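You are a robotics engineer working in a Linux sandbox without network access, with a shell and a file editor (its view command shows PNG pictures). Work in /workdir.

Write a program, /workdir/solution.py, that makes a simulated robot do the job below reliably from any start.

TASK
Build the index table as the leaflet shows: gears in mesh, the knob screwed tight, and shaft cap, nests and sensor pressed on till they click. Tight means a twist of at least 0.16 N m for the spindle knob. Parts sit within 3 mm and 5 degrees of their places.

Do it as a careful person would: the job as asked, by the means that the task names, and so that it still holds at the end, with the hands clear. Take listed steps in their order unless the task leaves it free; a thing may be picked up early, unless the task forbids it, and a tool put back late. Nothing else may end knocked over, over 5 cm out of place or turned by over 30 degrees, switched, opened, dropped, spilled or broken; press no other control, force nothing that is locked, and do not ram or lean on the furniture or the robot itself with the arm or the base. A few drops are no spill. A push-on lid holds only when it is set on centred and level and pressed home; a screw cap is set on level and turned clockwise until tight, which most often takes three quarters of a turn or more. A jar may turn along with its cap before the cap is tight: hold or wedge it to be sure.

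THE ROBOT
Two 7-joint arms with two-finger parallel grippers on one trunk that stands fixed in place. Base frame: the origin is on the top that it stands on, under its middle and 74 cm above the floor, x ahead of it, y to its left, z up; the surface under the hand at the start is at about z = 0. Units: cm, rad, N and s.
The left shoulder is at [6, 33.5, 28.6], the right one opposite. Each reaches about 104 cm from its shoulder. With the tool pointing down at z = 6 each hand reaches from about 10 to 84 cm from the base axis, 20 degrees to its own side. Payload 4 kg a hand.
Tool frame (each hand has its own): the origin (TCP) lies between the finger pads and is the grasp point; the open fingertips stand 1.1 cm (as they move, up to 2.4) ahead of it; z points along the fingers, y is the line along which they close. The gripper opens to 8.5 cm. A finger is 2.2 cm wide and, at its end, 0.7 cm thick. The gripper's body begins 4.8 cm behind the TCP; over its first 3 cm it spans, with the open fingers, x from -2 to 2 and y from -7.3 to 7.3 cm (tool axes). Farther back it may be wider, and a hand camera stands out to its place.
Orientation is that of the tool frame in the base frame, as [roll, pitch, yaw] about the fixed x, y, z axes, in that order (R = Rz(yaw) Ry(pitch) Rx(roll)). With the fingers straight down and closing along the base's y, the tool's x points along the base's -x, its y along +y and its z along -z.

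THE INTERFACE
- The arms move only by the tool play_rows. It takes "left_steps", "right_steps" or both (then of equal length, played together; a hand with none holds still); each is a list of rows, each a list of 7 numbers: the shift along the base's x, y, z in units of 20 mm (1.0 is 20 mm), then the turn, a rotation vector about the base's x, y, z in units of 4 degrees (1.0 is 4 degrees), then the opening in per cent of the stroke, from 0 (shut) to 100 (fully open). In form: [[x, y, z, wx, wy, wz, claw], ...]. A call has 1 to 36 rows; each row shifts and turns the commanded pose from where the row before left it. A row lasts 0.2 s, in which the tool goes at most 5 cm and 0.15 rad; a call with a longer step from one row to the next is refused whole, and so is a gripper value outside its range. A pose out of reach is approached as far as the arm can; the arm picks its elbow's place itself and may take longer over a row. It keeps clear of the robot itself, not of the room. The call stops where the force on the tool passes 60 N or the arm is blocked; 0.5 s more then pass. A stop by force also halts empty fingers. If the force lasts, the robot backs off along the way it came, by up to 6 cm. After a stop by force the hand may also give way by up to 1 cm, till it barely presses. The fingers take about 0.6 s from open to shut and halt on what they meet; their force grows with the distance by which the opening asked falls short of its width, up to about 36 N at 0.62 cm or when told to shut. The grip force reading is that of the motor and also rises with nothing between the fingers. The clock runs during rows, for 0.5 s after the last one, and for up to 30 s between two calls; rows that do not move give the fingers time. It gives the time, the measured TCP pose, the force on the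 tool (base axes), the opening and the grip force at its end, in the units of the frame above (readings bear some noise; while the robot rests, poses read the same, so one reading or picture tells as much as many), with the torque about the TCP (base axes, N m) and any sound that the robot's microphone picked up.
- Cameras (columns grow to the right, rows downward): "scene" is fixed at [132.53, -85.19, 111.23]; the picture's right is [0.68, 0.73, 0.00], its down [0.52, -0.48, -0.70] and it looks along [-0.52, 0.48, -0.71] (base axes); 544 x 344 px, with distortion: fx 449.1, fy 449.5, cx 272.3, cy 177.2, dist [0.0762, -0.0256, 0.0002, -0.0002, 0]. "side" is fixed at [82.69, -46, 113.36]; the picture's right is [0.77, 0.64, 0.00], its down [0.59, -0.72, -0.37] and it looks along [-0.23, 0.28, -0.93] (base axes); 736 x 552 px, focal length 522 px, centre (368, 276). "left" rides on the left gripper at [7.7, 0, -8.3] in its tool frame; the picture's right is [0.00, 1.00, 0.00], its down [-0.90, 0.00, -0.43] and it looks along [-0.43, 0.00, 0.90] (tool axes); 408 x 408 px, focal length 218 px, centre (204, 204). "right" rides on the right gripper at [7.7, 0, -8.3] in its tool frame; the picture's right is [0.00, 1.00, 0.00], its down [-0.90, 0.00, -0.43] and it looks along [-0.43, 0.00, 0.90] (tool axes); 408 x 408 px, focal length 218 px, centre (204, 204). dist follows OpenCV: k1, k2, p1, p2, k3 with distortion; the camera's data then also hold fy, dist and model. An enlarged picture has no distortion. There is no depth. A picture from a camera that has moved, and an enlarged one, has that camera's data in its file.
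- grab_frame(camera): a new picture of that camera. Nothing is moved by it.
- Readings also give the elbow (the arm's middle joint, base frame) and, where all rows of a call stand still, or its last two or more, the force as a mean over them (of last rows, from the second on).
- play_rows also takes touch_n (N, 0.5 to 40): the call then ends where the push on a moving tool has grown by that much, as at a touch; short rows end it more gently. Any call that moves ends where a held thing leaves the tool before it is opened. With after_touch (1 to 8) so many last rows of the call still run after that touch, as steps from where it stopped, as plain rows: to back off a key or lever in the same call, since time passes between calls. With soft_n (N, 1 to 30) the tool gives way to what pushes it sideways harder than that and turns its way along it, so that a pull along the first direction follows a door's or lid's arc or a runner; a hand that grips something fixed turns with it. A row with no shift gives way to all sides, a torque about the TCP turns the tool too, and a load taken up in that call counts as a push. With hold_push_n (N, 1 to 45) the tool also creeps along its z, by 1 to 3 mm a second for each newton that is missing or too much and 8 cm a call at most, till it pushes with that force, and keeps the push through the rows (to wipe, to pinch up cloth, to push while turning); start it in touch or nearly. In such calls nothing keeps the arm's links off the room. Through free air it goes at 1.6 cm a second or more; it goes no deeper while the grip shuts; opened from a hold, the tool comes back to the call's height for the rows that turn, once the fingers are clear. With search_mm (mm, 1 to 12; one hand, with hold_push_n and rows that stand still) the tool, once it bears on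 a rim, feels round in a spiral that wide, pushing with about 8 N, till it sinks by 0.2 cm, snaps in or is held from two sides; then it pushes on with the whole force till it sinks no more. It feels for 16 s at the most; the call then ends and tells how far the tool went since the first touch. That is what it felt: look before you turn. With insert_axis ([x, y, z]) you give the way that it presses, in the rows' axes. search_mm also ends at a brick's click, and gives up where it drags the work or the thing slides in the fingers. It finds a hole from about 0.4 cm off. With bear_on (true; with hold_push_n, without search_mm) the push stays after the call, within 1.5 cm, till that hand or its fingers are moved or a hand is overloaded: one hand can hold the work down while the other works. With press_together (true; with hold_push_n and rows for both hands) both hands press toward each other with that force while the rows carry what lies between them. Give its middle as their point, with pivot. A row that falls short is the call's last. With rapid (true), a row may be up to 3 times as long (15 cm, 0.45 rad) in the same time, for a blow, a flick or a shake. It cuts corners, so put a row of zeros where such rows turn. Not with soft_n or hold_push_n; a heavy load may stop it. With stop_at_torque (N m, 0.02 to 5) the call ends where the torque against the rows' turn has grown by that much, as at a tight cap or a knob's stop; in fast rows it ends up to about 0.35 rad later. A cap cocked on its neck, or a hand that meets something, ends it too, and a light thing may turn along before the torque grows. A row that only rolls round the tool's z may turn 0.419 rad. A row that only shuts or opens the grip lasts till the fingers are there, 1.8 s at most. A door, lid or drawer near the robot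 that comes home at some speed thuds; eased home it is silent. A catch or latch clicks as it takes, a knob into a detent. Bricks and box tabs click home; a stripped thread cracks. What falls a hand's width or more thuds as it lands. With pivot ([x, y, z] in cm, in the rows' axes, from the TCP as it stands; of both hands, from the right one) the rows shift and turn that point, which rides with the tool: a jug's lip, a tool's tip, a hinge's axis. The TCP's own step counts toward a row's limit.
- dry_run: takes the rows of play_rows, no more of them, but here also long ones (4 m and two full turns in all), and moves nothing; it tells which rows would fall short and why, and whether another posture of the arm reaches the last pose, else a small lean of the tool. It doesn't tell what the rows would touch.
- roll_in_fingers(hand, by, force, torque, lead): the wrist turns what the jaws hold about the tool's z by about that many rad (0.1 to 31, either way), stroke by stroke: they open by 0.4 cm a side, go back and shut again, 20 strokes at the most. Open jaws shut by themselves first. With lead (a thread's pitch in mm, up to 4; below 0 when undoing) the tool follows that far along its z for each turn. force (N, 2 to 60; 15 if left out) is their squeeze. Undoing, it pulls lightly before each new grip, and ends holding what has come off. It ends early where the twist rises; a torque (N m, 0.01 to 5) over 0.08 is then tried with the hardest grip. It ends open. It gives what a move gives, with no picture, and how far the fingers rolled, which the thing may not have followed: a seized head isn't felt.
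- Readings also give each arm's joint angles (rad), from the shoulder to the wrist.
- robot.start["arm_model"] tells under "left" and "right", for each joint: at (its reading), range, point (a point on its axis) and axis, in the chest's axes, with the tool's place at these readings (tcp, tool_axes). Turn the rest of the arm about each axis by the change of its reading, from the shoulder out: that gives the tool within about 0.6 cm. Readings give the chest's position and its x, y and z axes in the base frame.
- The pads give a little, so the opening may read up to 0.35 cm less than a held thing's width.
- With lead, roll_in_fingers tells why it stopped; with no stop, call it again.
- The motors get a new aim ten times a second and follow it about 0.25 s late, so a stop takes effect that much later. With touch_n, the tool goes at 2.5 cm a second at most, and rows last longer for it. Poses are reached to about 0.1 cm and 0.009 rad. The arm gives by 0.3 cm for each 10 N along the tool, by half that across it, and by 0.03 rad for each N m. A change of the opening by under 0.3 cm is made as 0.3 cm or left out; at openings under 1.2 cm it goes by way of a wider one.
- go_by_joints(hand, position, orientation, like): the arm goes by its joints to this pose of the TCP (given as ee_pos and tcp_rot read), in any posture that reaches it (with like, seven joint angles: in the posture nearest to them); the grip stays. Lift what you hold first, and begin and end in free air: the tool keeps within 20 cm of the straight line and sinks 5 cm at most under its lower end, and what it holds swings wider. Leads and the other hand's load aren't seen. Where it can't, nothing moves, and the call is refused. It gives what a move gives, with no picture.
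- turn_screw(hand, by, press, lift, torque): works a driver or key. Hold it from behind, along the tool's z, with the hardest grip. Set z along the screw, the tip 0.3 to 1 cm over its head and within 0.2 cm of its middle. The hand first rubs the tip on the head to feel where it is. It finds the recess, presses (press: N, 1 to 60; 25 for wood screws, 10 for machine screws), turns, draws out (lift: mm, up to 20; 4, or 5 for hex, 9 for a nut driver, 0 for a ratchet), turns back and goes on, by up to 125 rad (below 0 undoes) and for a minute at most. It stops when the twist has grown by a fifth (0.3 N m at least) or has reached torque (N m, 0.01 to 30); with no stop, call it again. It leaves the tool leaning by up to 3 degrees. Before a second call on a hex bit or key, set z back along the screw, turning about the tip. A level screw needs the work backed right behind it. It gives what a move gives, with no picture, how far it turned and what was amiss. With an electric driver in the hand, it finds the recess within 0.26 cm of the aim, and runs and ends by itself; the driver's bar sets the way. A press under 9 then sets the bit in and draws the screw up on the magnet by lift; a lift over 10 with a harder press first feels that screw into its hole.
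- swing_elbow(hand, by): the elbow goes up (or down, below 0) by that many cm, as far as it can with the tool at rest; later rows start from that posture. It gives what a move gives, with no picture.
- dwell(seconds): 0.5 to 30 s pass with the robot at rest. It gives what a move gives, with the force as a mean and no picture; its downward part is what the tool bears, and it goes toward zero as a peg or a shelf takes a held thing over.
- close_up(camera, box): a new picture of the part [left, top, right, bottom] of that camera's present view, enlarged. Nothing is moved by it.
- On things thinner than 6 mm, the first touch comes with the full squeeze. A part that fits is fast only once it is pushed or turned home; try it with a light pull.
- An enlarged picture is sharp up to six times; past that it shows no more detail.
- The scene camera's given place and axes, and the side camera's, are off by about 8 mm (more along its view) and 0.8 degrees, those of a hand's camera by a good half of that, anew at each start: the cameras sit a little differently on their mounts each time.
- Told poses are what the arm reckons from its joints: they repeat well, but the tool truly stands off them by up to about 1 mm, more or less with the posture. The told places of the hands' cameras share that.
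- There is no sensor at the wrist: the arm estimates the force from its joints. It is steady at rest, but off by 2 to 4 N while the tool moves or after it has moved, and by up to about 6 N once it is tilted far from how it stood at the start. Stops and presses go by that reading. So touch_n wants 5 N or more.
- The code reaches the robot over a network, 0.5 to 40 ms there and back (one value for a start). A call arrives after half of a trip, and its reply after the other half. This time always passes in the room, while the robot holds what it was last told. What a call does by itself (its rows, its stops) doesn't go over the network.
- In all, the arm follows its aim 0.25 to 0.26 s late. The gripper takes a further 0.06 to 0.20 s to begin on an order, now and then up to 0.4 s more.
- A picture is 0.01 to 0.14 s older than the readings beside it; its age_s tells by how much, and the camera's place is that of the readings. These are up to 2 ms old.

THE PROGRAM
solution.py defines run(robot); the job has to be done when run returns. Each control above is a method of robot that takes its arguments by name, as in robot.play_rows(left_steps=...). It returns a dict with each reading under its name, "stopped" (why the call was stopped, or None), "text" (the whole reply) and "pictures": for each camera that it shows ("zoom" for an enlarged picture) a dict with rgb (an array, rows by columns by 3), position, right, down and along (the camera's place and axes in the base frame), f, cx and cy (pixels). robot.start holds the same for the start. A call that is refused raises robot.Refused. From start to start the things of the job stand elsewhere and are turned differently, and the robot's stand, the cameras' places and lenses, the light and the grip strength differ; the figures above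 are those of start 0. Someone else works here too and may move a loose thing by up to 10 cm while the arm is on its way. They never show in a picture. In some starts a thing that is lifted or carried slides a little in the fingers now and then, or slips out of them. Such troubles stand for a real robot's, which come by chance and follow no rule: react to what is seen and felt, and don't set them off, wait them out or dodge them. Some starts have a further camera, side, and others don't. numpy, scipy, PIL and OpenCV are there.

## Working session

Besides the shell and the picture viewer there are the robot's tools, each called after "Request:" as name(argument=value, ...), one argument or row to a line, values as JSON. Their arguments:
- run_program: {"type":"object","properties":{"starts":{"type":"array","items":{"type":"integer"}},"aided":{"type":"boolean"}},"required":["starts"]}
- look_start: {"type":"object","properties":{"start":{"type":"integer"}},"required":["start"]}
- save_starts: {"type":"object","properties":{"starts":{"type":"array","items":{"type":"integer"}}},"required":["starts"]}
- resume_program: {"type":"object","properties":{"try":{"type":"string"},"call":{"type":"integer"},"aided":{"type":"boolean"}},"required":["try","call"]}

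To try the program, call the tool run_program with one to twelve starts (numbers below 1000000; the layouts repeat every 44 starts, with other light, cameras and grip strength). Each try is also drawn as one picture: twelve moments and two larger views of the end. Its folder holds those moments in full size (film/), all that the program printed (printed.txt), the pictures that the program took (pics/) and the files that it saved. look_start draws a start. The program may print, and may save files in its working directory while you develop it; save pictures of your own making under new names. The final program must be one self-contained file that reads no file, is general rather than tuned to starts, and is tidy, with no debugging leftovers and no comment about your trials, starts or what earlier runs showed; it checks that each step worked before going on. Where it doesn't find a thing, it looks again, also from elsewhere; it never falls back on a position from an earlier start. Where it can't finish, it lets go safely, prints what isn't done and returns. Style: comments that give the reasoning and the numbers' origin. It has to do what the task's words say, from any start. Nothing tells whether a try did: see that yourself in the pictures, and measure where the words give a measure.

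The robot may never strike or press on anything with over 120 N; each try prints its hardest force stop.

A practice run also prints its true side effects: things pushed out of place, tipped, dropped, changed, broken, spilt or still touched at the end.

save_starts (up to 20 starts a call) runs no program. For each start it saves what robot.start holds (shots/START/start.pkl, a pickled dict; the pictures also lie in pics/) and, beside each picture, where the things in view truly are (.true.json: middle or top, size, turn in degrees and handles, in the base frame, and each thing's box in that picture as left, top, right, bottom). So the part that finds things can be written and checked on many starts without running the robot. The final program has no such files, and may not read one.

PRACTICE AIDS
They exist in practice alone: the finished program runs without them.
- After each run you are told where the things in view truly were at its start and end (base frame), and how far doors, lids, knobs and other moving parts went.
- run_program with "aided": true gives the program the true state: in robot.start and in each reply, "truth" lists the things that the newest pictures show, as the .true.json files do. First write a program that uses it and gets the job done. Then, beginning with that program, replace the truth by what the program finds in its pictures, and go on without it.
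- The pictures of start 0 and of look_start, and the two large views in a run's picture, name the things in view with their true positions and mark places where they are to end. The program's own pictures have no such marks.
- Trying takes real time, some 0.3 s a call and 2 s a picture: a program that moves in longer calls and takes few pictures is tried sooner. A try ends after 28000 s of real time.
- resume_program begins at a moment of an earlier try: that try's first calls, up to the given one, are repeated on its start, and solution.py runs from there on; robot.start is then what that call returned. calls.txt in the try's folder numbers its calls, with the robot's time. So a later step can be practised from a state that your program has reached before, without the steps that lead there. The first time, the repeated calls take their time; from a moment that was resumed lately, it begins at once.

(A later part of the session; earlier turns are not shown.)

Request:
run_program(
  starts=[278,205,270,272,276,280],
)

```text
start 278: the program ran to its end; ended at 1202 s after 501 calls; force stops 0; side effects: none; picture: runs/037_start278/film.png
truly, at the start (base frame, cm): bearing middle [17.8, 2.7, 0.5], turned 15.0 degrees; large gear middle [26.0, -12.2, 2.6], turned -59.0 degrees; small gear middle [8.5, 5.7, 0.7], turned 162.0 degrees; index disc middle [35.4, 44.5, 1.2], turned 145.0 degrees; collar middle [31.3, 0.1, 0.5], turned 154.0 degrees; shaft cap middle [9.8, -8.3, 0.7], turned 7.0 degrees; spindle knob middle [42.7, 6.6, 1.0], turned -68.0 degrees; position sensor middle [10.9, -23.3, 2.3], turned -6.0 degrees; workpiece nest middle [13.9, 40.4, 0.9], turned -149.0 degrees; workpiece nest middle [10.9, 62.2, 0.9], turned 65.0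 degrees; workpiece nest middle [15.4, 47.8, 0.9], turned -156.0 degrees; workpiece nest middle [18.9, 62.3, 0.9], turned -74.0 degrees; leaflet middle [59.3, 17.4, 13.3], turned -91.0 degrees
truly, at the end (base frame, cm): bearing middle [29.0, 22.0, 3.5], turned 20.0 degrees; large gear middle [29.0, 22.0, 6.6], turned 1.0 degrees; small gear middle [29.1, 14.7, 4.5], turned 165.0 degrees; index disc middle [29.0, 21.9, 8.2], turned 91.0 degrees; collar middle [29.0, 21.9, 9.8], turned -178.0 degrees; shaft cap middle [29.0, 14.7, 6.0], turned 62.0 degrees; spindle knob middle [29.0, 22.0, 11.5], turned -20.0 degrees; position sensor middle [23.0, 29.5, 5.9], turned 103.0 degrees; workpiece nest middle [28.9, 27.2, 8.7], turned 17.0 degrees; workpiece nest middle [23.7, 21.8, 8.7], turned -103.0 degrees; workpiece nest middle [34.3, 22.0, 8.7], turned 69.0 degrees; workpiece nest middle [29.1, 16.6, 8.7], turned -172.0 degrees
The index table is built.
real 1494 cpu 146 rss 218

start 205: the program ran to its end; ended at 841 s after 372 calls; force stops 0; side effects: none; picture: runs/037_start205/film.png
truly, at the start (base frame, cm): bearing middle [36.8, 0.6, 0.5], turned 115.0 degrees; large gear middle [21.5, -3.4, 2.6], turned 152.0 degrees; small gear middle [14.9, -19.9, 0.7], turned 66.0 degrees; index disc middle [58.0, 38.7, 1.2], turned -52.0 degrees; collar middle [28.1, 5.2, 0.5], turned 153.0 degrees; shaft cap middle [5.0, 14.4, 0.7], turned -126.0 degrees; spindle knob middle [17.3, 20.2, 1.0], turned -48.0 degrees; position sensor middle [7.1, 24.2, 2.3], turned 29.0 degrees; workpiece nest middle [55.2, 60.2, 0.9], turned -105.0 degrees; workpiece nest middle [49.4, 17.8, 0.9], turned -67.0 degrees; workpiece nest middle [73.9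, 45.3, 0.9], turned 140.0 degrees; workpiece nest middle [29.5, 41.5, 0.9], turned -1.0 degrees; leaflet middle [54.5, -3.9, 13.3], turned -131.0 degrees
truly, at the end (base frame, cm): bearing middle [36.1, 23.4, 3.5], turned -178.0 degrees; large gear middle [36.1, 23.3, 6.6], turned -138.0 degrees; small gear middle [30.9, 18.1, 4.5], turned 136.0 degrees; index disc middle [36.1, 23.3, 8.2], turned -45.0 degrees; collar middle [36.0, 23.3, 9.8], turned -101.0 degrees; shaft cap middle [30.9, 18.2, 6.0], turned 152.0 degrees; spindle knob middle [36.1, 23.3, 11.5], turned -6.0 degrees; position sensor middle [37.1, 32.9, 5.9], turned -173.0 degrees; workpiece nest middle [39.8, 27.0, 8.7], turned -150.0 degrees; workpiece nest middle [39.8, 19.5, 8.7], turned 64.0 degrees; workpiece nest middle [32.3, 27.1, 8.7], turned -94.0 degrees; workpiece nest middle [32.3, 19.6, 8.7], turned -9.0 degrees
The index table is built.
real 1152 cpu 74 rss 219

start 270: the program ran to its end; ended at 850 s after 350 calls; force stops 0; side effects: none; picture: runs/037_start270/film.png
truly, at the start (base frame, cm): bearing middle [70.1, -19.2, 0.5], turned -29.0 degrees; large gear middle [97.0, 5.6, 2.6], turned -39.0 degrees; small gear middle [73.9, -2.4, 0.7], turned -128.0 degrees; index disc middle [33.0, 1.3, 1.2], turned -21.0 degrees; collar middle [71.8, 4.4, 0.5], turned 139.0 degrees; shaft cap middle [98.6, -17.9, 0.7], turned 46.0 degrees; spindle knob middle [53.0, -22.8, 1.0], turned -95.0 degrees; position sensor middle [80.7, 4.5, 2.3], turned -133.0 degrees; workpiece nest middle [44.2, -24.3, 0.9], turned 45.0 degrees; workpiece nest middle [30.6, -20.3, 0.9], turned 54.0 degrees; workpiece nest middle [13.1, -14.4, 0.9], turned 25.0 degrees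; workpiece nest middle [18.4, 8.7, 0.9], turned -90.0 degrees; leaflet middle [46.8, 24.5, 13.3], turned 5.0 degrees
truly, at the end (base frame, cm): bearing middle [53.0, -6.0, 3.5], turned 3.0 degrees; large gear middle [53.0, -6.0, 6.6], turned -89.0 degrees; small gear middle [60.4, -6.0, 4.5], turned 154.0 degrees; index disc middle [53.1, -6.1, 8.2], turned 1.0 degrees; collar middle [53.1, -6.0, 9.8], turned 119.0 degrees; shaft cap middle [60.3, -6.0, 6.0], turned 32.0 degrees; spindle knob middle [53.0, -6.0, 11.5], turned -77.0 degrees; position sensor middle [80.7, 4.5, 2.3], turned -133.0 degrees; workpiece nest middle [5.5, -4.0, 2.0], turned -172.0 degrees; workpiece nest middle [53.0, -0.8, 8.7], turned 79.0 degrees; workpiece nest middle [47.8, -6.2, 8.7], turned 60.0 degrees; workpiece nest middle [50.1, -8.9, 9.6], turned -115.0 degrees; leaflet middle [46.8, 24.5, 13.3], turned 5.0 degrees
Not done: fitting the nest, fitting the position sensor.
real 1080 cpu 109 rss 218

start 272: the program ran to its end; ended at 886 s after 395 calls; force stops 0; side effects: none; picture: runs/037_start272/film.png
truly, at the start (base frame, cm): bearing middle [20.0, -23.6, 0.5], turned 108.0 degrees; large gear middle [42.2, -14.8, 2.6], turned 17.0 degrees; small gear middle [7.1, 5.3, 0.7], turned -86.0 degrees; index disc middle [38.8, 43.7, 1.2], turned -85.0 degrees; collar middle [30.8, -15.2, 0.5], turned -24.0 degrees; shaft cap middle [36.6, -2.0, 0.7], turned -86.0 degrees; spindle knob middle [44.3, 24.6, 1.0], turned -34.0 degrees; position sensor middle [21.7, -7.3, 2.3], turned 139.0 degrees; workpiece nest middle [26.1, 2.8, 0.9], turned -56.0 degrees; workpiece nest middle [20.5, 57.8, 0.9], turned 80.0 degrees; workpiece nest middle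 [23.6, 39.9, 0.9], turned 163.0 degrees; workpiece nest middle [19.3, 69.2, 0.9], turned -140.0 degrees; leaflet middle [59.8, 19.8, 13.3], turned -90.0 degrees
truly, at the end (base frame, cm): bearing middle [29.1, 22.0, 3.5], turned 144.0 degrees; large gear middle [29.0, 22.0, 6.6], turned -3.0 degrees; small gear middle [29.0, 14.6, 4.5], turned -104.0 degrees; index disc middle [29.0, 22.0, 8.2], turned -90.0 degrees; collar middle [29.0, 22.0, 9.8], turned 25.0 degrees; shaft cap middle [29.0, 14.7, 6.0], turned -78.0 degrees; spindle knob middle [29.0, 22.0, 11.5], turned -27.0 degrees; position sensor middle [23.0, 29.5, 5.9], turned -162.0 degrees; workpiece nest middle [34.3, 22.0, 8.7], turned 11.0 degrees; workpiece nest middle [29.0, 27.3, 8.7], turned -47.0 degrees; workpiece nest middle [23.7, 22.0, 8.7], turned 38.0 degrees; workpiece nest middle [29.0, 16.7, 8.7], turned 96.0 degrees
The index table is built.
real 1195 cpu 57 rss 218

start 276: the program ran to its end; ended at 1045 s after 442 calls; force stops 0; side effects: none; picture: runs/037_start276/film.png
truly, at the start (base frame, cm): bearing middle [42.0, 36.3, 0.5], turned 96.0 degrees; large gear middle [49.1, -12.0, 2.6], turned 74.0 degrees; small gear middle [14.3, -9.1, 0.7], turned 75.0 degrees; index disc middle [36.4, 52.9, 1.2], turned -87.0 degrees; collar middle [24.8, -21.2, 0.5], turned -143.0 degrees; shaft cap middle [37.2, 4.3, 0.7], turned -143.0 degrees; spindle knob middle [30.2, 7.2, 1.0], turned -40.0 degrees; position sensor middle [23.4, -14.0, 2.3], turned 110.0 degrees; workpiece nest middle [7.6, 41.9, 0.9], turned 134.0 degrees; workpiece nest middle [15.6, 68.2, 0.9], turned 121.0 degrees; workpiece nest middle [16.0, 50.8, 0.9], turned 97.0 degrees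; workpiece nest middle [25.4, 66.2, 0.9], turned 81.0 degrees; leaflet middle [60.4, 25.3, 13.3], turned -90.0 degrees
truly, at the end (base frame, cm): bearing middle [29.0, 26.9, 3.5], turned 23.0 degrees; large gear middle [29.0, 27.0, 6.6], turned 89.0 degrees; small gear middle [29.0, 19.7, 4.5], turned 68.0 degrees; index disc middle [29.1, 27.0, 8.2], turned -90.0 degrees; collar middle [29.0, 27.0, 9.8], turned -91.0 degrees; shaft cap middle [29.0, 19.7, 6.0], turned -130.0 degrees; spindle knob middle [29.0, 27.0, 11.5], turned 16.0 degrees; position sensor middle [23.0, 34.5, 5.9], turned 103.0 degrees; workpiece nest middle [23.8, 27.0, 8.7], turned -103.0 degrees; workpiece nest middle [34.4, 26.9, 8.7], turned 31.0 degrees; workpiece nest middle [29.1, 32.3, 8.7], turned 75.0 degrees; workpiece nest middle [29.0, 21.7, 8.7], turned -32.0 degrees
The index table is built.
real 1355 cpu 105 rss 217

start 280: the program ran to its end; ended at 1831 s after 715 calls; force stops 0; side effects: index nest1 on the floor; picture: runs/037_start280/film.png
truly, at the start (base frame, cm): bearing middle [4.8, 21.4, 0.5], turned 17.0 degrees; large gear middle [15.1, -8.4, 2.6], turned -58.0 degrees; small gear middle [15.3, 26.7, 0.7], turned 117.0 degrees; index disc middle [67.3, 40.7, 1.2], turned -19.0 degrees; collar middle [52.1, 17.4, 0.5], turned -134.0 degrees; shaft cap middle [27.8, 9.6, 0.7], turned 96.0 degrees; spindle knob middle [23.1, 4.4, 1.0], turned -106.0 degrees; position sensor middle [34.5, 7.3, 2.3], turned 179.0 degrees; workpiece nest middle [25.8, 40.7, 0.9], turned 140.0 degrees; workpiece nest middle [37.9, 48.6, 0.9], turned -14.0 degrees; workpiece nest middle [43.1, 42.1, 0.9], turned -60.0 degrees; workpiece nest middle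 [48.5, 52.2, 0.9], turned -154.0 degrees; leaflet middle [53.3, -3.6, 13.3], turned -133.0 degrees
truly, at the end (base frame, cm): bearing middle [36.1, 23.3, 3.5], turned -133.0 degrees; large gear middle [36.1, 23.3, 6.6], turned 49.0 degrees; small gear middle [30.9, 18.1, 4.5], turned -97.0 degrees; index disc middle [36.1, 23.3, 8.2], turned -41.0 degrees; collar middle [36.1, 23.3, 9.8], turned -132.0 degrees; shaft cap middle [30.9, 18.2, 6.0], turned 96.0 degrees; spindle knob middle [36.1, 23.3, 11.5], turned -56.0 degrees; position sensor middle [34.5, 7.3, 2.3], turned 179.0 degrees; workpiece nest middle [32.1, 26.7, 8.7], turned 103.0 degrees; workpiece nest middle [5.7, 90.3, -73.1], turned -138.0 degrees; workpiece nest middle [39.6, 27.3, 8.7], turned -55.0 degrees; workpiece nest middle [32.7, 19.2, 8.7], turned -169.0 degrees
Not done: fitting the nest, fitting the position sensor.
real 2831 cpu 885 rss 218
```

```bash
cd /workdir && ls && cat dev/build.sh && wc -l src/* && tail -80 runs/037_start270/dev.txt
```

```text
dev
pics
runs
shots
solution.py
src
start0
#!/bin/bash
# usage: build.sh [extra files appended]
cd /workdir; cat src/[0-9]*.py "$@" > solution.py; cat src/[0-9]*.py > dev/core.py
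   405 src/10_head.py
   401 src/20_vision.py
   116 src/30_body.py
   362 src/40_arm.py
   188 src/50_look.py
   528 src/60_job.py
  2000 total
   #300 t=729.1 play_rows {'hold_push_n': 26, 'insert_axis': [0, 0, -1]} heard: snap
   match_table #304 0.9 fit 0.62
   match_seated #305 [ 0.13 -0.09 -0.01] fit 0.81
STEP nest t 733.8
  blob #309 grey [ 6.44 -3.81] w 1.7 -> None
  blob #310 grey [10.44 31.29] w 1.7 -> None
DROP #318 nest off 5 at [-4.37 -2.83]
  TROUBLE dropped
STEP nest t 756.9
   match_table #321 0.8 fit 0.58
   match_seated #322 [ 0.08 -0.13  0.03] fit 0.00
   match_table #324 0.9 fit 0.62
   match_seated #325 [-0.03 -0.   -0.26] fit 0.00
   match_seated #327 [ 0.15  0.01 -0.2 ] fit 0.00
   match_seated #329 [ 0.13 -0.16 -0.26] fit 0.00
   match_seated #331 [ 0.02 -0.1   1.59] fit 0.00
   search_top #332 [53.09 -5.98  4.  ] []
   search_top #332 [53.09 -5.98  4.9 ] []
   search_top #333 [60.39 -5.96  5.2 ] []
   search_top #333 [60.39 -5.96  6.7 ] []
   search_top #335 [53.09 -5.98  7.9 ] []
   search_top #335 [53.09 -5.98 10.45] []
   search_top #336 [53.09 -5.98 12.35] []
   search_top #337 [58.39 -5.88  9.7 ] []
   search_top #338 [52.99 -0.68  9.7 ] []
   search_top #339 [47.79 -6.08  9.7 ] []
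   search_top #340 [42.49 -6.01  0.6 ] []
   search_top #341 [66.69 -5.94  0.6 ] []
   search_top #343 [54.58 -5.98  3.  ] []
  blob #346 grey [ 5.76 -4.12] w 3.0 -> None
   search_top #346 [53.09 -5.98  4.  ] []
   search_top #346 [53.09 -5.98  4.9 ] []
   search_top #347 [60.39 -5.96  5.2 ] []
   search_top #347 [60.39 -5.96  6.7 ] []
   search_top #349 [53.09 -5.98  7.9 ] [(array([49.91, -8.85,  7.9 ]), np.float64(0.6))]
  TROUBLE no arm can take the nest
STEP nest t 814.0
  TROUBLE no arm can take the nest
STEP nest t 814.0
  TROUBLE no arm can take the nest
STEP nest t 814.0
  TROUBLE no arm can take the nest
STEP nest t 814.0
  TROUBLE no arm can take the nest
STEP nest t 814.0
  TROUBLE no arm can take the nest
STEP nest t 814.0
  TROUBLE no arm can take the nest
STEP nest t 814.0
  TROUBLE no arm can take the nest
STEP nest t 814.0
  TROUBLE no arm can take the nest
STEP nest t 814.0
  TROUBLE no arm can take the nest
STEP nest t 814.0
  TROUBLE no arm can take the nest
STEP nest t 814.0
  TROUBLE no arm can take the nest
STEP nest t 814.0
  TROUBLE no arm can take the nest
STEP nest t 814.0
  TROUBLE no arm can take the nest
STEP nest t 814.0
  TROUBLE no arm can take the nest
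STEP nest t 814.0
  TROUBLE no arm can take the nest
STEP nest t 814.0
  TROUBLE no arm can take the nest
STEP nest t 814.0
  TROUBLE no arm can take the nest
STEP nest t 814.0
  TROUBLE no arm can take the nest
STEP nest t 814.0
  TROUBLE no arm can take the nest
STEP nest t 814.0
  TROUBLE no arm can take the nest
STEP nest t 814.0
  TROUBLE no arm can take the nest
STEP nest t 814.0
  TROUBLE no arm can take the nest
```

```bash
cd /workdir && cat src/60_job.py
```

```text
# ---------------------------------------------------------------- the job

OPEN_BY = 1.1                   # the gap beyond a part's width; hand and part are each known to 0.15
PAD = 1.1                       # half a finger's width
CARRY = SPINDLE_TOP + 4.5       # the height of a part's foot over the plate
BEARING_DROP = 2.0              # the palm would meet the spindle, so the bearing slides the last bit
SEATED = 0.3                    # a part that is caught on its post stands at least 0.7 too high
PUSH_FITS = (CAP, NEST, SENSOR)
LEANS = sorted(np.arange(-7, 6) * 0.16, key=abs)    # beyond these the camera or the wrist meets the bench
SQUARE = 0.02                   # this turn of the table and the disc's play each put a nest 0.1 off, of 0.3 allowed
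TRIES = 24                      # a part that has rolled against something far off takes up to ten


def gaps(width):
    return [width, width + OPEN_BY]


def tipping(part, lean):
    """By how much this lean has to change to put a fallen part down upright, or else on its side;
    0 if the hand can't lean so far."""
    for tilt in (0.0, ON_SIDE):
        change = (part.tilt - tilt) * (-1 if lean > 0 else 1)
        if part.tilt > 1.2 * tilt and min(LEANS) <= lean + change <= max(LEANS):
            return change
    return 0.0


def grasps(part, lean=0.0, count=0, ends=False):
    """Tool poses that take a part by its sides, low down, for headings all round; a leaning pad
    takes it by its lowest corner. Unless their count is given, they put two of the small gear's teeth on each
    pad. On a fallen part the pads stay within its foot and its side, so that it can be set down on either.
    One that lies on its side can also be taken by its two ends."""
    kind, dip, level = part.kind, PAD * np.sin(lean), PAD * np.cos(lean)
    if ends:
        axes = fingers_down(part.yaw + np.array([1, -1]) * np.pi / 2, lean)
        tips = part.spot + dip * np.cross(axes[:, :, 1], UP) + (0.25 + abs(dip)) * UP
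    elif part.flat:
        count = count or (SMALL_TEETH if kind is SMALL_GEAR else 48)
        axes = fingers_down(part.yaw + 2 * np.pi * np.arange(count) / count, lean)
        ahead = np.sign(lean) * min(abs(dip), kind.radius - 0.2 - level) if tipping(part, lean) else dip
        tips = part.spot + ahead * np.cross(axes[:, :, 1], UP) + (kind.floor + 0.25 + abs(dip)) * UP
    else:       # the fingers can close only along its one level diameter
        headings = part.yaw + np.pi * (lean > 0) + np.array([0] if tipping(part, lean) else [0, np.pi])
        axes = fingers_down(headings, lean)
        ahead = PAD * axes[:, :, 2] @ part.frame.axes[:, 0]
        tips = part.frame(np.c_[ahead, 0 * ahead, kind.floor + 0.2 + np.abs(ahead)])
        tips[:, 2] = np.maximum(tips[:, 2], part.spot[2] + 0.2 + abs(dip))
    return tips - tip_ahead(kind.height if ends else kind.width) * axes[:, :, 2], axes


def best_stand(arm, part, lean=0.0, slant=0.0, short=0.0, count=48, ends=False):
    """The best of these grasps and its worth. The hand comes from above, and slant from behind;
    it stops short of the part's middle by so much."""
    places, axes = grasps(part, lean, count, ends)
    forward = np.cross(axes[:, :, 1], UP)
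    places, rises = places - short * forward, HOVER * UP - slant * forward
    worth = arm.rate(places, axes, rises, gaps(part.kind.height if ends else part.kind.width), part)
    best = worth.argmax()
    return worth[best], Stand(Pose(places[best], axes[best]), rises[best])


class Job:
    def __init__(self, robot):
        self.link = Link(robot)
        self.arms = left, right = [Arm(self.link, side) for side in ("left", "right")]
        left.other, right.other = right, left
        self.random = np.random.default_rng(0)
        self.bench = self.active = None
        self.lost_at = None     # where a part last went missing
        self.touched = False    # whether the machine may have changed since the last look at it

    def use(self, arm):
        """Only one arm works at a time; the other waits out of its way."""
        if arm is not self.active:
            arm.other.park()
            self.active = arm
        return arm

    def find_bench(self):
        """True fits score over 1.0 for the plate and 0.6 for the leaflet, of 2 at the most. For
        other views the hands rise and turn on the spot, which is safe wherever things stand."""
        pictures, views = self.link.now["pictures"], []
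        for spare in (0.15, 0.15, 0.1, 0.0, -0.15):
            balls = np.vstack([TRUNK] + [arm.balls() for arm in self.arms])
            views += [View(picture, balls=balls + (0, 0, 0, 0.4 if name in ("left", "right") else 1.0))
                      for name, picture in pictures.items()]
            plate, plate_fit = find_plate(views)
            leaflet, leaflet_fit = find_leaflet(views, plate)
            if plate_fit > 1.0 + spare and leaflet_fit > 0.6 + spare:
                break
            for arm in self.arms:
                arm.line(arm.aim.moved(4 * UP))
                arm.swing(arm.joints - (0, 0, 0, 0, 0, 0, 0.7) * np.sign(arm.joints))
            pictures = {name: self.link.call("grab_frame", camera=name)["pictures"][name] for name in pictures}
        else:
            raise Missing("the base plate and the leaflet can't be found")
        self.bench, self.lost_at = Bench(plate, leaflet), plate.at
        for arm in self.arms:
            arm.bench = self.bench
        for arm in self.arms:
            arm.choose_rest()

    def calibrate(self):
        """An arm that fails in this can still fetch parts for the other."""
        for arm in 2 * sorted(self.arms, key=lambda arm: norm(arm.pose.at - self.bench.plate.at)):
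            try:
                if not arm.plate:
                    calibrate(self.use(arm))
                    self.bench.plate = Pose.flat(*arm.plate.at[:2], 0, arm.plate.yaw)
            except Trouble as trouble:
                report(trouble)
        if not any(arm.plate for arm in self.arms):
            raise Missing("neither hand camera makes out the base plate")

    def search(self, kinds):
        """Looks over the bench, place by place, till no part of these kinds is missing. A single
        one may have fallen, so the tops of the machine and of the other parts are searched as well."""
        bench = self.bench
        tops = bench.tops(self.lost_at) if len(kinds) == 1 and not kinds[0].wide else []
        cells = bench.plate(grid(*(np.arange(low + 2, high, 3.0) for low, high in zip(BENCH_LOW, BENCH_HIGH)), [1.0]))
        cells = np.vstack([cells[bench.distance(cells) > 1]]
                          + [middle + ring(0.6 * radius, 1.0)[::6, 0] for middle, radius in tops])
        # Parts lie within reach of the work; one that was moved or has fallen is seldom over 15 from there.
        worth = np.exp(-(norm(cells - bench.plate.at) / 45) ** 2)
        worth += 10 * (len(kinds) == 1) * np.exp(-(norm((cells - self.lost_at)[:, :2]) / 15) ** 2)
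        for _ in range(14):
            if not bench.missing(kinds):
                return
            view = take_stock(self.active)
            for middle, radius in tops:
                if bench.missing(kinds) and visible(view.pose, middle[None] + UP, TRUNK, view.solids)[0]:
                    search_top(self.active, middle, radius)
            if not bench.missing(kinds):
                return
            # A cell counts as seen if a part on it would show whole; a second look is still worth a little.
            around = [visible(view.pose, cells + step, view.balls, view.solids) for step in ring(2.0, 0)[::12, 0]]
            worth[np.all(around, 0)] *= 0.03
            choices = [(*best_lookout(arm, cells, worth, self.random), arm) for arm in self.arms]
            _, pose, arm = max(choices, key=lambda choice: choice[0] * (1.5 if choice[2] is self.active else 1))
            try:
                if pose:
                    self.use(arm).travel(pose)
            except Trouble as trouble:
                report(trouble)

    def overlooks(self):
        """Brings a calibrated hand to one view of the machine after another."""
        arm = self.active if self.active.plate else self.active.other
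        if arm is self.active and norm((arm.pose.at - arm.plate.at)[:2]) < 13:
            yield arm
        for stand in calibration_stands(arm):
            self.use(arm).travel(stand)
            yield arm

    def survey(self, seat=None):
        """Measures the table's turn. Gives the seat's part if it shows on its post from any side."""
        bench, measured, seen = self.bench, GEAR_SEAT not in self.bench.filled, None
        for arm in self.overlooks():
            if not measured:
                turn, fit = match_table(arm.zoom(arm.plate(7 * UP), 8.5), arm.plate, bench.filled, bench.turn)
                measured = fit > SURE
                bench.turn = turn if measured else bench.turn
            if seat and not seen:
                guess = Part(seat.kind, arm.plate * seat.pose(bench.turn))
                part, fit = match_seated(arm.zoom(guess.middle + 0.5 * UP, seat.kind.reach + 1.5), guess)
                seen = part if fit > SURE else None
            if measured and (seen or not seat):
                break
        return seen

    # -------- choosing

    def seat_ratings(self, seat):
        """The least lean with which an arm gets to the seat, and for each such arm how well it can
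        set the part on with each of the grasps. The knob is rolled about the fingers, so they can't lean."""
        kind = seat.kind
        for lean in LEANS[:1 if kind is KNOB else 5]:
            ratings = {}
            for arm in (arm for arm in self.arms if arm.plate):
                part = Part(kind, arm.plate * seat.pose(self.bench.turn).moved(BEARING_DROP * (kind is BEARING) * UP))
                worth = arm.rate(*grasps(part, lean), (CARRY - part.pose.at[2]) * UP, gaps(kind.width), part)
                if worth.max() > -np.inf:
                    ratings[arm] = worth
            if ratings:
                return lean, ratings
        raise Cramped(f"no arm reaches the place of the {kind.name}")

    def direct_plan(self, kind, lean, ratings):
        """The best arm, upright part, grasp and turn of the part at its seat."""
        best = (-np.inf, None)
        for (arm, at_seat), part in product(ratings.items(), self.bench.loose_of(kind)):
            if part.tilt:
                continue
            places, axes = grasps(part, lean)
            taking = arm.rate(places, axes, HOVER * UP, gaps(kind.width), part)
            turns = 2 * np.pi * np.arange(len(axes)) / len(axes)
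            fits = np.abs(wrap(turns[:, None] - turns, kind.period or turns[1])) < 0.01
            worth = np.where(fits, taking[:, None] + at_seat, -np.inf) + (arm is self.active)
            i, j = np.unravel_index(worth.argmax(), worth.shape)
            if worth[i, j] > best[0]:
                best = (worth[i, j], (arm, part, Stand(Pose(places[i], axes[i]), HOVER * UP), turns[j] - turns[i]))
        return best[1]

    def free_spot(self, arm, held, lean, takers):
        """A stand that puts a held part down with this lean: near the hand, with room for the fingers
        all round, and where one of the takers can take it straight from above, or tip it back."""
        bench, kind = self.bench, held.kind
        spots = bench.plate(grid(*(np.arange(low, high, 3.0) for low, high in zip(BENCH_LOW, BENCH_HIGH)), [0.0]))
        room = np.minimum(bench.distance(spots), bench.inset(spots)) - max(kind.radius + 1.5, kind.reach + 1, 5)
        for pose in arm.failures:
            room[norm(spots - pose.at) < 12] = 0
        feet = np.array([np.zeros(2)] + [each.chain.shoulder[:2] for each in self.arms])
        away = norm(spots[:, None, :2] - feet)
        reach = away[:, [1 + self.arms.index(taker) for taker in takers]]
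        usable = (room > 0) & (away.min(1) > 12 + kind.radius) & ((reach > 28) & (reach < 64)).any(1)
        cost = 0.03 * norm(spots - arm.pose.at) + 0.02 * norm(spots - bench.plate.at) - 0.4 * np.minimum(room, 4)
        axes = fingers_down(np.arange(12) * np.pi / 6, lean)
        under = np.array([Part(kind, Pose(0 * UP, each) * held.pose).spot for each in axes])
        for k in sorted(np.flatnonzero(usable), key=cost.__getitem__)[:150]:
            worth = arm.rate(spots[k] - under, axes, HOVER * UP, gaps(held.width))
            stand = Stand(Pose((spots[k] - under)[worth.argmax()], axes[worth.argmax()]), HOVER * UP)
            part = Part(kind, stand.pose * held.pose).settled()
            onward = product(self.arms, (0.8, -0.8)) if part.tilt else product(takers, [0.0])
            if worth.max() > 0 and any(best_stand(taker, part, lean, count=6)[0] > 0 for taker, lean in onward):
                return stand
        return None

    def moving_plan(self, kind, takers):
        """An arm, part, grasp and free spot that bring a part of this kind within the takers' reach,
        or else within the easy reach of the arm itself. A fallen part is tipped back if that can be
        done where it lies; if its top is against something, it is first taken as if by that end,
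        with the pads standing out over its foot; if it has rolled against something, by both ends.
        Coming at a slant gets under the trunk's clamp; with the part at their edge, the pads get
        at one that is against a wall."""
        def plan(arm, part, grasp, lean, takers):
            spot = self.free_spot(arm, Part(kind, grasp.pose.inverse() * part.pose), lean, takers)
            return spot and (arm, part, grasp, spot)

        parts = self.bench.loose_of(kind)
        holds = ([(part, part, False) for part in parts]
                 + [(part, part.flipped(), False) for part in parts if np.sin(part.tilt) > 0.6]
                 + [(part, part, True) for part in parts if abs(part.tilt - ON_SIDE) < 0.2])
        options, shorts = [], (0, 0.7, -0.7) if self.bench.squeeze else (0,)
        for short, slant, lean, arm, (part, as_if, ends) in product(shorts, (0, 7, -7), LEANS, self.arms, holds):
            if short and not (part.flat or ends):
                continue
            worth, grasp = best_stand(arm, as_if, lean, slant, short, ends=ends)
            tip = tipping(part, lean) if as_if is part and not (short or ends) else 0.0
            good = worth > 1.5 and (tip or not part.tilt) and plan(arm, part, grasp, lean + tip, takers)
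            if good:
                return good
            if worth > -np.inf:
                options.append((worth - 0.7 * abs(lean) - abs(short) + 4 * bool(tip), arm, part, grasp, lean + tip))
        options.sort(key=lambda option: -option[0])
        for (_, arm, part, grasp, lean), own in product(options[:6], (False, True)):
            good = plan(arm, part, grasp, lean, [arm] if own else takers)
            if good:
                return good
        raise Cramped(f"no arm can take the {kind.name}")

    # -------- handling

    def take(self, arm, part, grasp):
        """Looks at the part once more from above it, since it may have been moved, and picks it up."""
        kind, held, self.lost_at = part.kind, Part(part.kind, grasp.pose.inverse() * part.pose), part.spot
        self.use(arm).set_gap(held.width + OPEN_BY)
        arm.approach(grasp)
        take_stock(arm)
        seen = match_again(arm.zoom(part.middle, kind.radius + kind.height / 2 + 1), part)
        if not seen or part not in self.bench.loose:
            self.bench.forget(part)
            arm.fail(f"the {kind.name} isn't where it was")
        # The hand follows only such a turn about the part's own axis as makes a difference to its seat.
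        spun = (part.pose.inverse() * seen.pose).yaw
        pose = seen.pose * Pose.flat(0, 0, 0, (wrap(spun, kind.period) if kind.period and not seen.tilt else 0) - spun)
        changed = Rotation.from_matrix(part.pose.axes.T @ pose.axes).magnitude() > 0.12
        part.pose, grasp.pose = pose, pose * held.pose.inverse()
        if changed or arm.rate(grasp.pose.at, grasp.pose.axes, grasp.rise, gaps(held.width), part)[0] == -np.inf:
            raise Trouble(f"the {kind.name} has to be taken another way")
        if arm.line(grasp.pose, 0.5, touch_n=10):
            arm.fail(f"the hand was stopped at the {kind.name}")
        self.bench.forget(part)
        arm.set_gap(0)
        arm.held = Part(kind, arm.pose.inverse() * part.pose)
        arm.held.pose.at[1] -= arm.held.middle[1]       # the fingers centre it
        if not arm.holds():
            arm.fail(f"the fingers didn't get the {kind.name}")
        arm.back_out()

    def let_go(self, arm):
        width, arm.held = arm.held.width, None
        arm.set_gap(width + OPEN_BY)
        arm.back_out()

    def put_down(self, arm, spot):
        """It may have slid by 1 in the fingers, so the bench is felt for."""
        arm.approach(spot)
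        if not arm.line(spot.backed(0.25), 0.5, touch_n=10):
            arm.line(spot.backed(-0.03), 0.25, touch_n=6)
        part = Part(arm.held.kind, arm.pose * arm.held.pose)
        if not arm.holds() or part.spot[2] > 1.5:
            arm.fail(f"the {part.kind.name} didn't get down to the bench")
        self.bench.loose.append(part.settled())
        self.let_go(arm)

    def check_hold(self, arm):
        """Measures how the part sits in the fingers: it may have slid or tipped on the way."""
        kind = arm.held.kind
        view = arm.zoom(arm.pose(arm.held.middle), kind.radius + kind.height / 2 + 0.7)
        pose, fit = match_held(view, arm.pose, arm.held)
        if fit < SURE - 0.1:        # the hand's shadow lies on it
            arm.fail(f"the {kind.name} can't be made out in the fingers")
        tipped, arm.held.pose = np.arccos(min(pose.axes[:, 2] @ arm.held.pose.axes[:, 2], 1)), pose
        # The knob is rolled about the tool's own axis, so it has to be on that; sideways the pads see to it.
        if tipped > 0.12 or kind is KNOB and np.abs(pose(np.outer((0, kind.height), UP))[:, 0]).max() > 0.2:
            raise Trouble(f"the {kind.name} sits askew in the fingers")

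    def find_peg(self, arm, place):
        """A nest's place as its peg stands now: the table turns under a light push."""
        guesses = [arm.plate * Pose.flat(0, 0, 0, turn) * arm.plate.inverse() * place for turn in span(0.2, 0.01)]
        view = arm.zoom(place.at, 2.5)
        pose = view.refine(peg_wire, view.search(peg_wire, guesses, 0.16, 0.04), (0.1, 0.1, *[FIXED] * 4))
        if view.support(peg_wire, pose) < SURE - 0.1:
            arm.fail("the nest's peg can't be made out")
        return pose.at

    def press_home(self, arm):
        """Push fits take up to 24 N, and their click tells that they are home. Then the push is eased off."""
        for force in (16, 26, 36, 2):
            if force == 2 or not self.link.snaps:
                arm.play([arm.aim] * 8, hold_push_n=force, insert_axis=[0, 0, -1])
        return self.link.snaps > 0

    def screw_tight(self, arm):
        """0.25 N m leaves a margin over the 0.16 asked for, as the robot only estimates the twist.
        The thread has a lead of 1.25 mm and takes six turns; a call lasts for two of them. A knob
        that binds within three turns, or never does, sits askew and is screwed off again."""
        def roll(by, **options):
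            lead = 1.25 * np.sign(by)
            reply = self.link.call("roll_in_fingers", hand=arm.side, by=by, force=30, lead=lead, **options)
            arm.aim = arm.pose
            return abs(reply["fingers rolled"]), reply["stopped"] or ""

        rolled, stopped = 0.0, ""
        while rolled < 70 and not stopped:
            more, stopped = roll(20, torque=0.25)
            rolled += max(more, 1)
        if rolled > 19 and "torque asked for" in stopped:
            return True
        for _ in range(6):
            roll(-20)
            if arm.holds():
                return False
        raise Trouble("the knob doesn't come off again")

    def set_on(self, arm, seat, turn):
        """Lowers the held part on to its post, turned so much from its seat, and brings it home."""
        kind, lowest = seat.kind, BEARING_DROP * (seat.kind is BEARING)
        place = arm.plate * seat.pose(self.bench.turn) * Pose.flat(0, 0, 0, turn)
        post = seat.post_top - seat.home.at[2]

        def tool(height):
            return goal.moved(height * UP) * arm.held.pose.inverse()

        def height():
            return (place.inverse() * arm.pose * arm.held.pose).at[2]

        # If teeth meet teeth, or the square its socket's rim, it is tried a little to either side.
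        for twist in np.array([0, 1, -1]) * {SMALL_GEAR: SMALL_GEAR.period / 4, DISC: 0.04}.get(kind, 0):
            goal = place * Pose.flat(0, 0, 0, twist)
            arm.back_out()
            arm.approach(Stand(tool(lowest), (CARRY - seat.home.at[2] - lowest) * UP))
            self.link.snaps = 0
            if kind is NEST:
                goal.at = self.find_peg(arm, place)
            if arm.line(tool(post + 2), 0.5, touch_n=12):
                arm.fail(f"the {kind.name} was stopped above its place")
            self.check_hold(arm)
            if arm.rate(tool(lowest + 0.1).at, tool(0).axes, 0 * UP, gaps(kind.width), Part(kind, goal))[0] == -np.inf:
                raise Trouble(f"the {kind.name} can't be set on as it is held")
            arm.line(tool(post + 0.5), 0.7)
            arm.line(tool(lowest or -0.3), 0.25, touch_n=7)
            # The knob's thread takes 0.8 above its seat; higher up it stands on the spindle's tip.
            if arm.holds() and not self.link.snaps and height() > lowest + (1.0 if kind is KNOB else SEATED):
                arm.play([arm.aim] * 3, hold_push_n=10, search_mm=3, insert_axis=[0, 0, -1])
            if not arm.holds():
                raise Trouble(f"the {kind.name} slipped out")
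            if kind in PUSH_FITS:
                home = self.press_home(arm)
            elif kind is KNOB:
                home = height() < 1.1 and self.screw_tight(arm)
            else:
                home = height() < lowest + SEATED
            if home:
                self.bench.filled.append(seat)
                return self.let_go(arm)
        arm.fail(f"the {kind.name} doesn't go home")

    # -------- the steps

    def confirm(self, seat):
        """Whether the part is seen to be in its place. One that slipped on to its post may be; but
        a click or a tight thread has to have been felt, or else the part is taken up again."""
        bench, kind = self.bench, seat.kind
        felt = seat in bench.filled
        part = self.survey(seat if felt or bench.missing([kind]) else None)
        home = part and part.pose.at[2] < seat.home.at[2] + 1.5 * SEATED and (felt or kind not in (*PUSH_FITS, KNOB))
        bench.filled = [other for other in bench.filled if other is not seat] + [seat] * bool(home)
        if part and not home:
            bench.loose.append(part)
        self.touched = False
        return bool(home)

    def fit(self, seat):
        """One attempt at a step, which may only get its part nearer. Gives whether the step is done."""
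        kind = self.bench.wanted = seat.kind
        if (self.touched or seat in self.bench.filled) and self.confirm(seat):
            return True
        self.search([kind])
        if not self.bench.loose_of(kind):
            self.touched = True
            raise Missing(f"the {kind.name} can't be found")
        lean, ratings = self.seat_ratings(seat)
        plan = self.direct_plan(kind, lean, ratings)
        if not plan:
            arm, part, grasp, spot = self.moving_plan(kind, list(ratings))
            self.take(arm, part, grasp)
            self.put_down(arm, spot)
            return False
        arm, part, grasp, turn = plan
        self.take(arm, part, grasp)
        self.touched, self.lost_at = True, self.bench.plate.at
        self.set_on(arm, seat, turn)
        return self.confirm(seat)

    def straighten(self):
        """The table turns freely, and pressing the nests on turns it a little. With a nest as its
        handle it is set square to the plate as in the leaflet, by 0.3 at a time. Gives whether it was."""
        bench, best = self.bench, (-np.inf,)
        self.survey()
        off = np.clip(wrap(bench.turn, np.pi / 2), -0.3, 0.3)
        if abs(off) < SQUARE:
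            return True
        for arm, seat in product((arm for arm in self.arms if arm.plate), NEST_SEATS):
            nest = Part(NEST, arm.plate * seat.pose(bench.turn))
            back = arm.plate * Pose.flat(0, 0, 0, -off) * arm.plate.inverse()
            places, axes = grasps(nest, count=24)
            worth = (arm.rate(places, axes, HOVER * UP, gaps(NEST.width), nest) + (arm is self.active)
                     + arm.rate(back(places), back.axes @ axes, HOVER * UP, gaps(NEST.width), nest))
            if worth.max() > best[0]:
                best = (worth.max(), arm, Pose(places[worth.argmax()], axes[worth.argmax()]), back)
        if len(best) == 1:
            raise Cramped("no hand gets at a nest to turn the table")
        _, arm, grasp, back = best
        self.use(arm).set_gap(NEST.width + OPEN_BY)
        arm.approach(Stand(grasp, HOVER * UP))
        if arm.line(grasp, 0.5, touch_n=10):
            arm.fail("the hand was stopped at the nest")
        goal = back * arm.pose
        arm.set_gap(0)
        # The arm lags by up to 0.2 in so short a move; a second one makes that up.
        if not arm.line(back * grasp, 0.2, touch_n=20):
            arm.line(arm.aim.moved((goal.at - arm.pose.at) * (1, 1, 0)))
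        arm.set_gap(NEST.width + OPEN_BY)
        arm.back_out()
        return False

    def recover(self):
        """Backs the hand out of what it was doing, and leaves what it holds on the bench."""
        arm = self.active
        if arm.held:
            self.link.call("dwell", seconds=0.5)        # fingers that have lost their part need time to shut
        if arm.held and not arm.holds():
            width, arm.held, self.lost_at = arm.held.width, None, arm.pose.at
            arm.set_gap(width + OPEN_BY)
        arm.back_out()
        if arm.held:
            # The lean with which it stands upright, or else lies level.
            x, _, z = arm.held.pose.axes[:, 2]
            leans = [lean for lean in wrap(np.arctan2(-x, -z) + ON_SIDE * np.array([0, 1, -1, 2])) if -1.2 < lean < 0.9]
            spot = self.free_spot(arm, arm.held, leans[0], [arm]) or self.free_spot(arm, arm.held, leans[0], self.arms)
            if not spot:
                raise Cramped(f"there is no free spot for the {arm.held.kind.name}")
            self.put_down(arm, spot)

    def leave(self):
        self.active.park()
        return True

    def persist(self, attempt):
        """Makes attempts till one says that it is done; gives whether one did."""
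        searches = self.bench.squeeze = 0
        for _ in range(TRIES):
            try:
                self.recover()
                if attempt():
                    return True
            except Trouble as trouble:
                report(trouble)
                searches += isinstance(trouble, Missing)
                self.bench.squeeze = min(self.bench.squeeze + 0.3 * isinstance(trouble, Cramped), 0.9)
            if searches == 2:
                break
        return False

    def build(self):
        """Gives what isn't done. Each step rests on those before it, so none is skipped. The nests
        are alike and one could be counted twice, so they are gone through again once all are on."""
        seats, undone = SEATS[:-1] + NEST_SEATS + SEATS[-1:], []
        try:
            self.find_bench()
            self.calibrate()
            self.search(KINDS)
            while seats and self.persist(partial(self.fit, seats[0])):
                seats.pop(0)
        except Trouble as trouble:
            report(trouble)
        if not seats and not self.persist(self.straighten):
            undone.append("setting the table square")
        if self.active and not self.persist(self.leave):
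            undone.append("getting the hands clear")
        done = [seat for seat in self.bench.filled if seat not in seats[:1]] if self.bench else []
        return [f"fitting the {seat.kind.name}" for seat in SEATS if seat not in done] + undone


def run(robot):
    undone = Job(robot).build()
    print("Not done: " + ", ".join(undone) + "." if undone else "The index table is built.")
```

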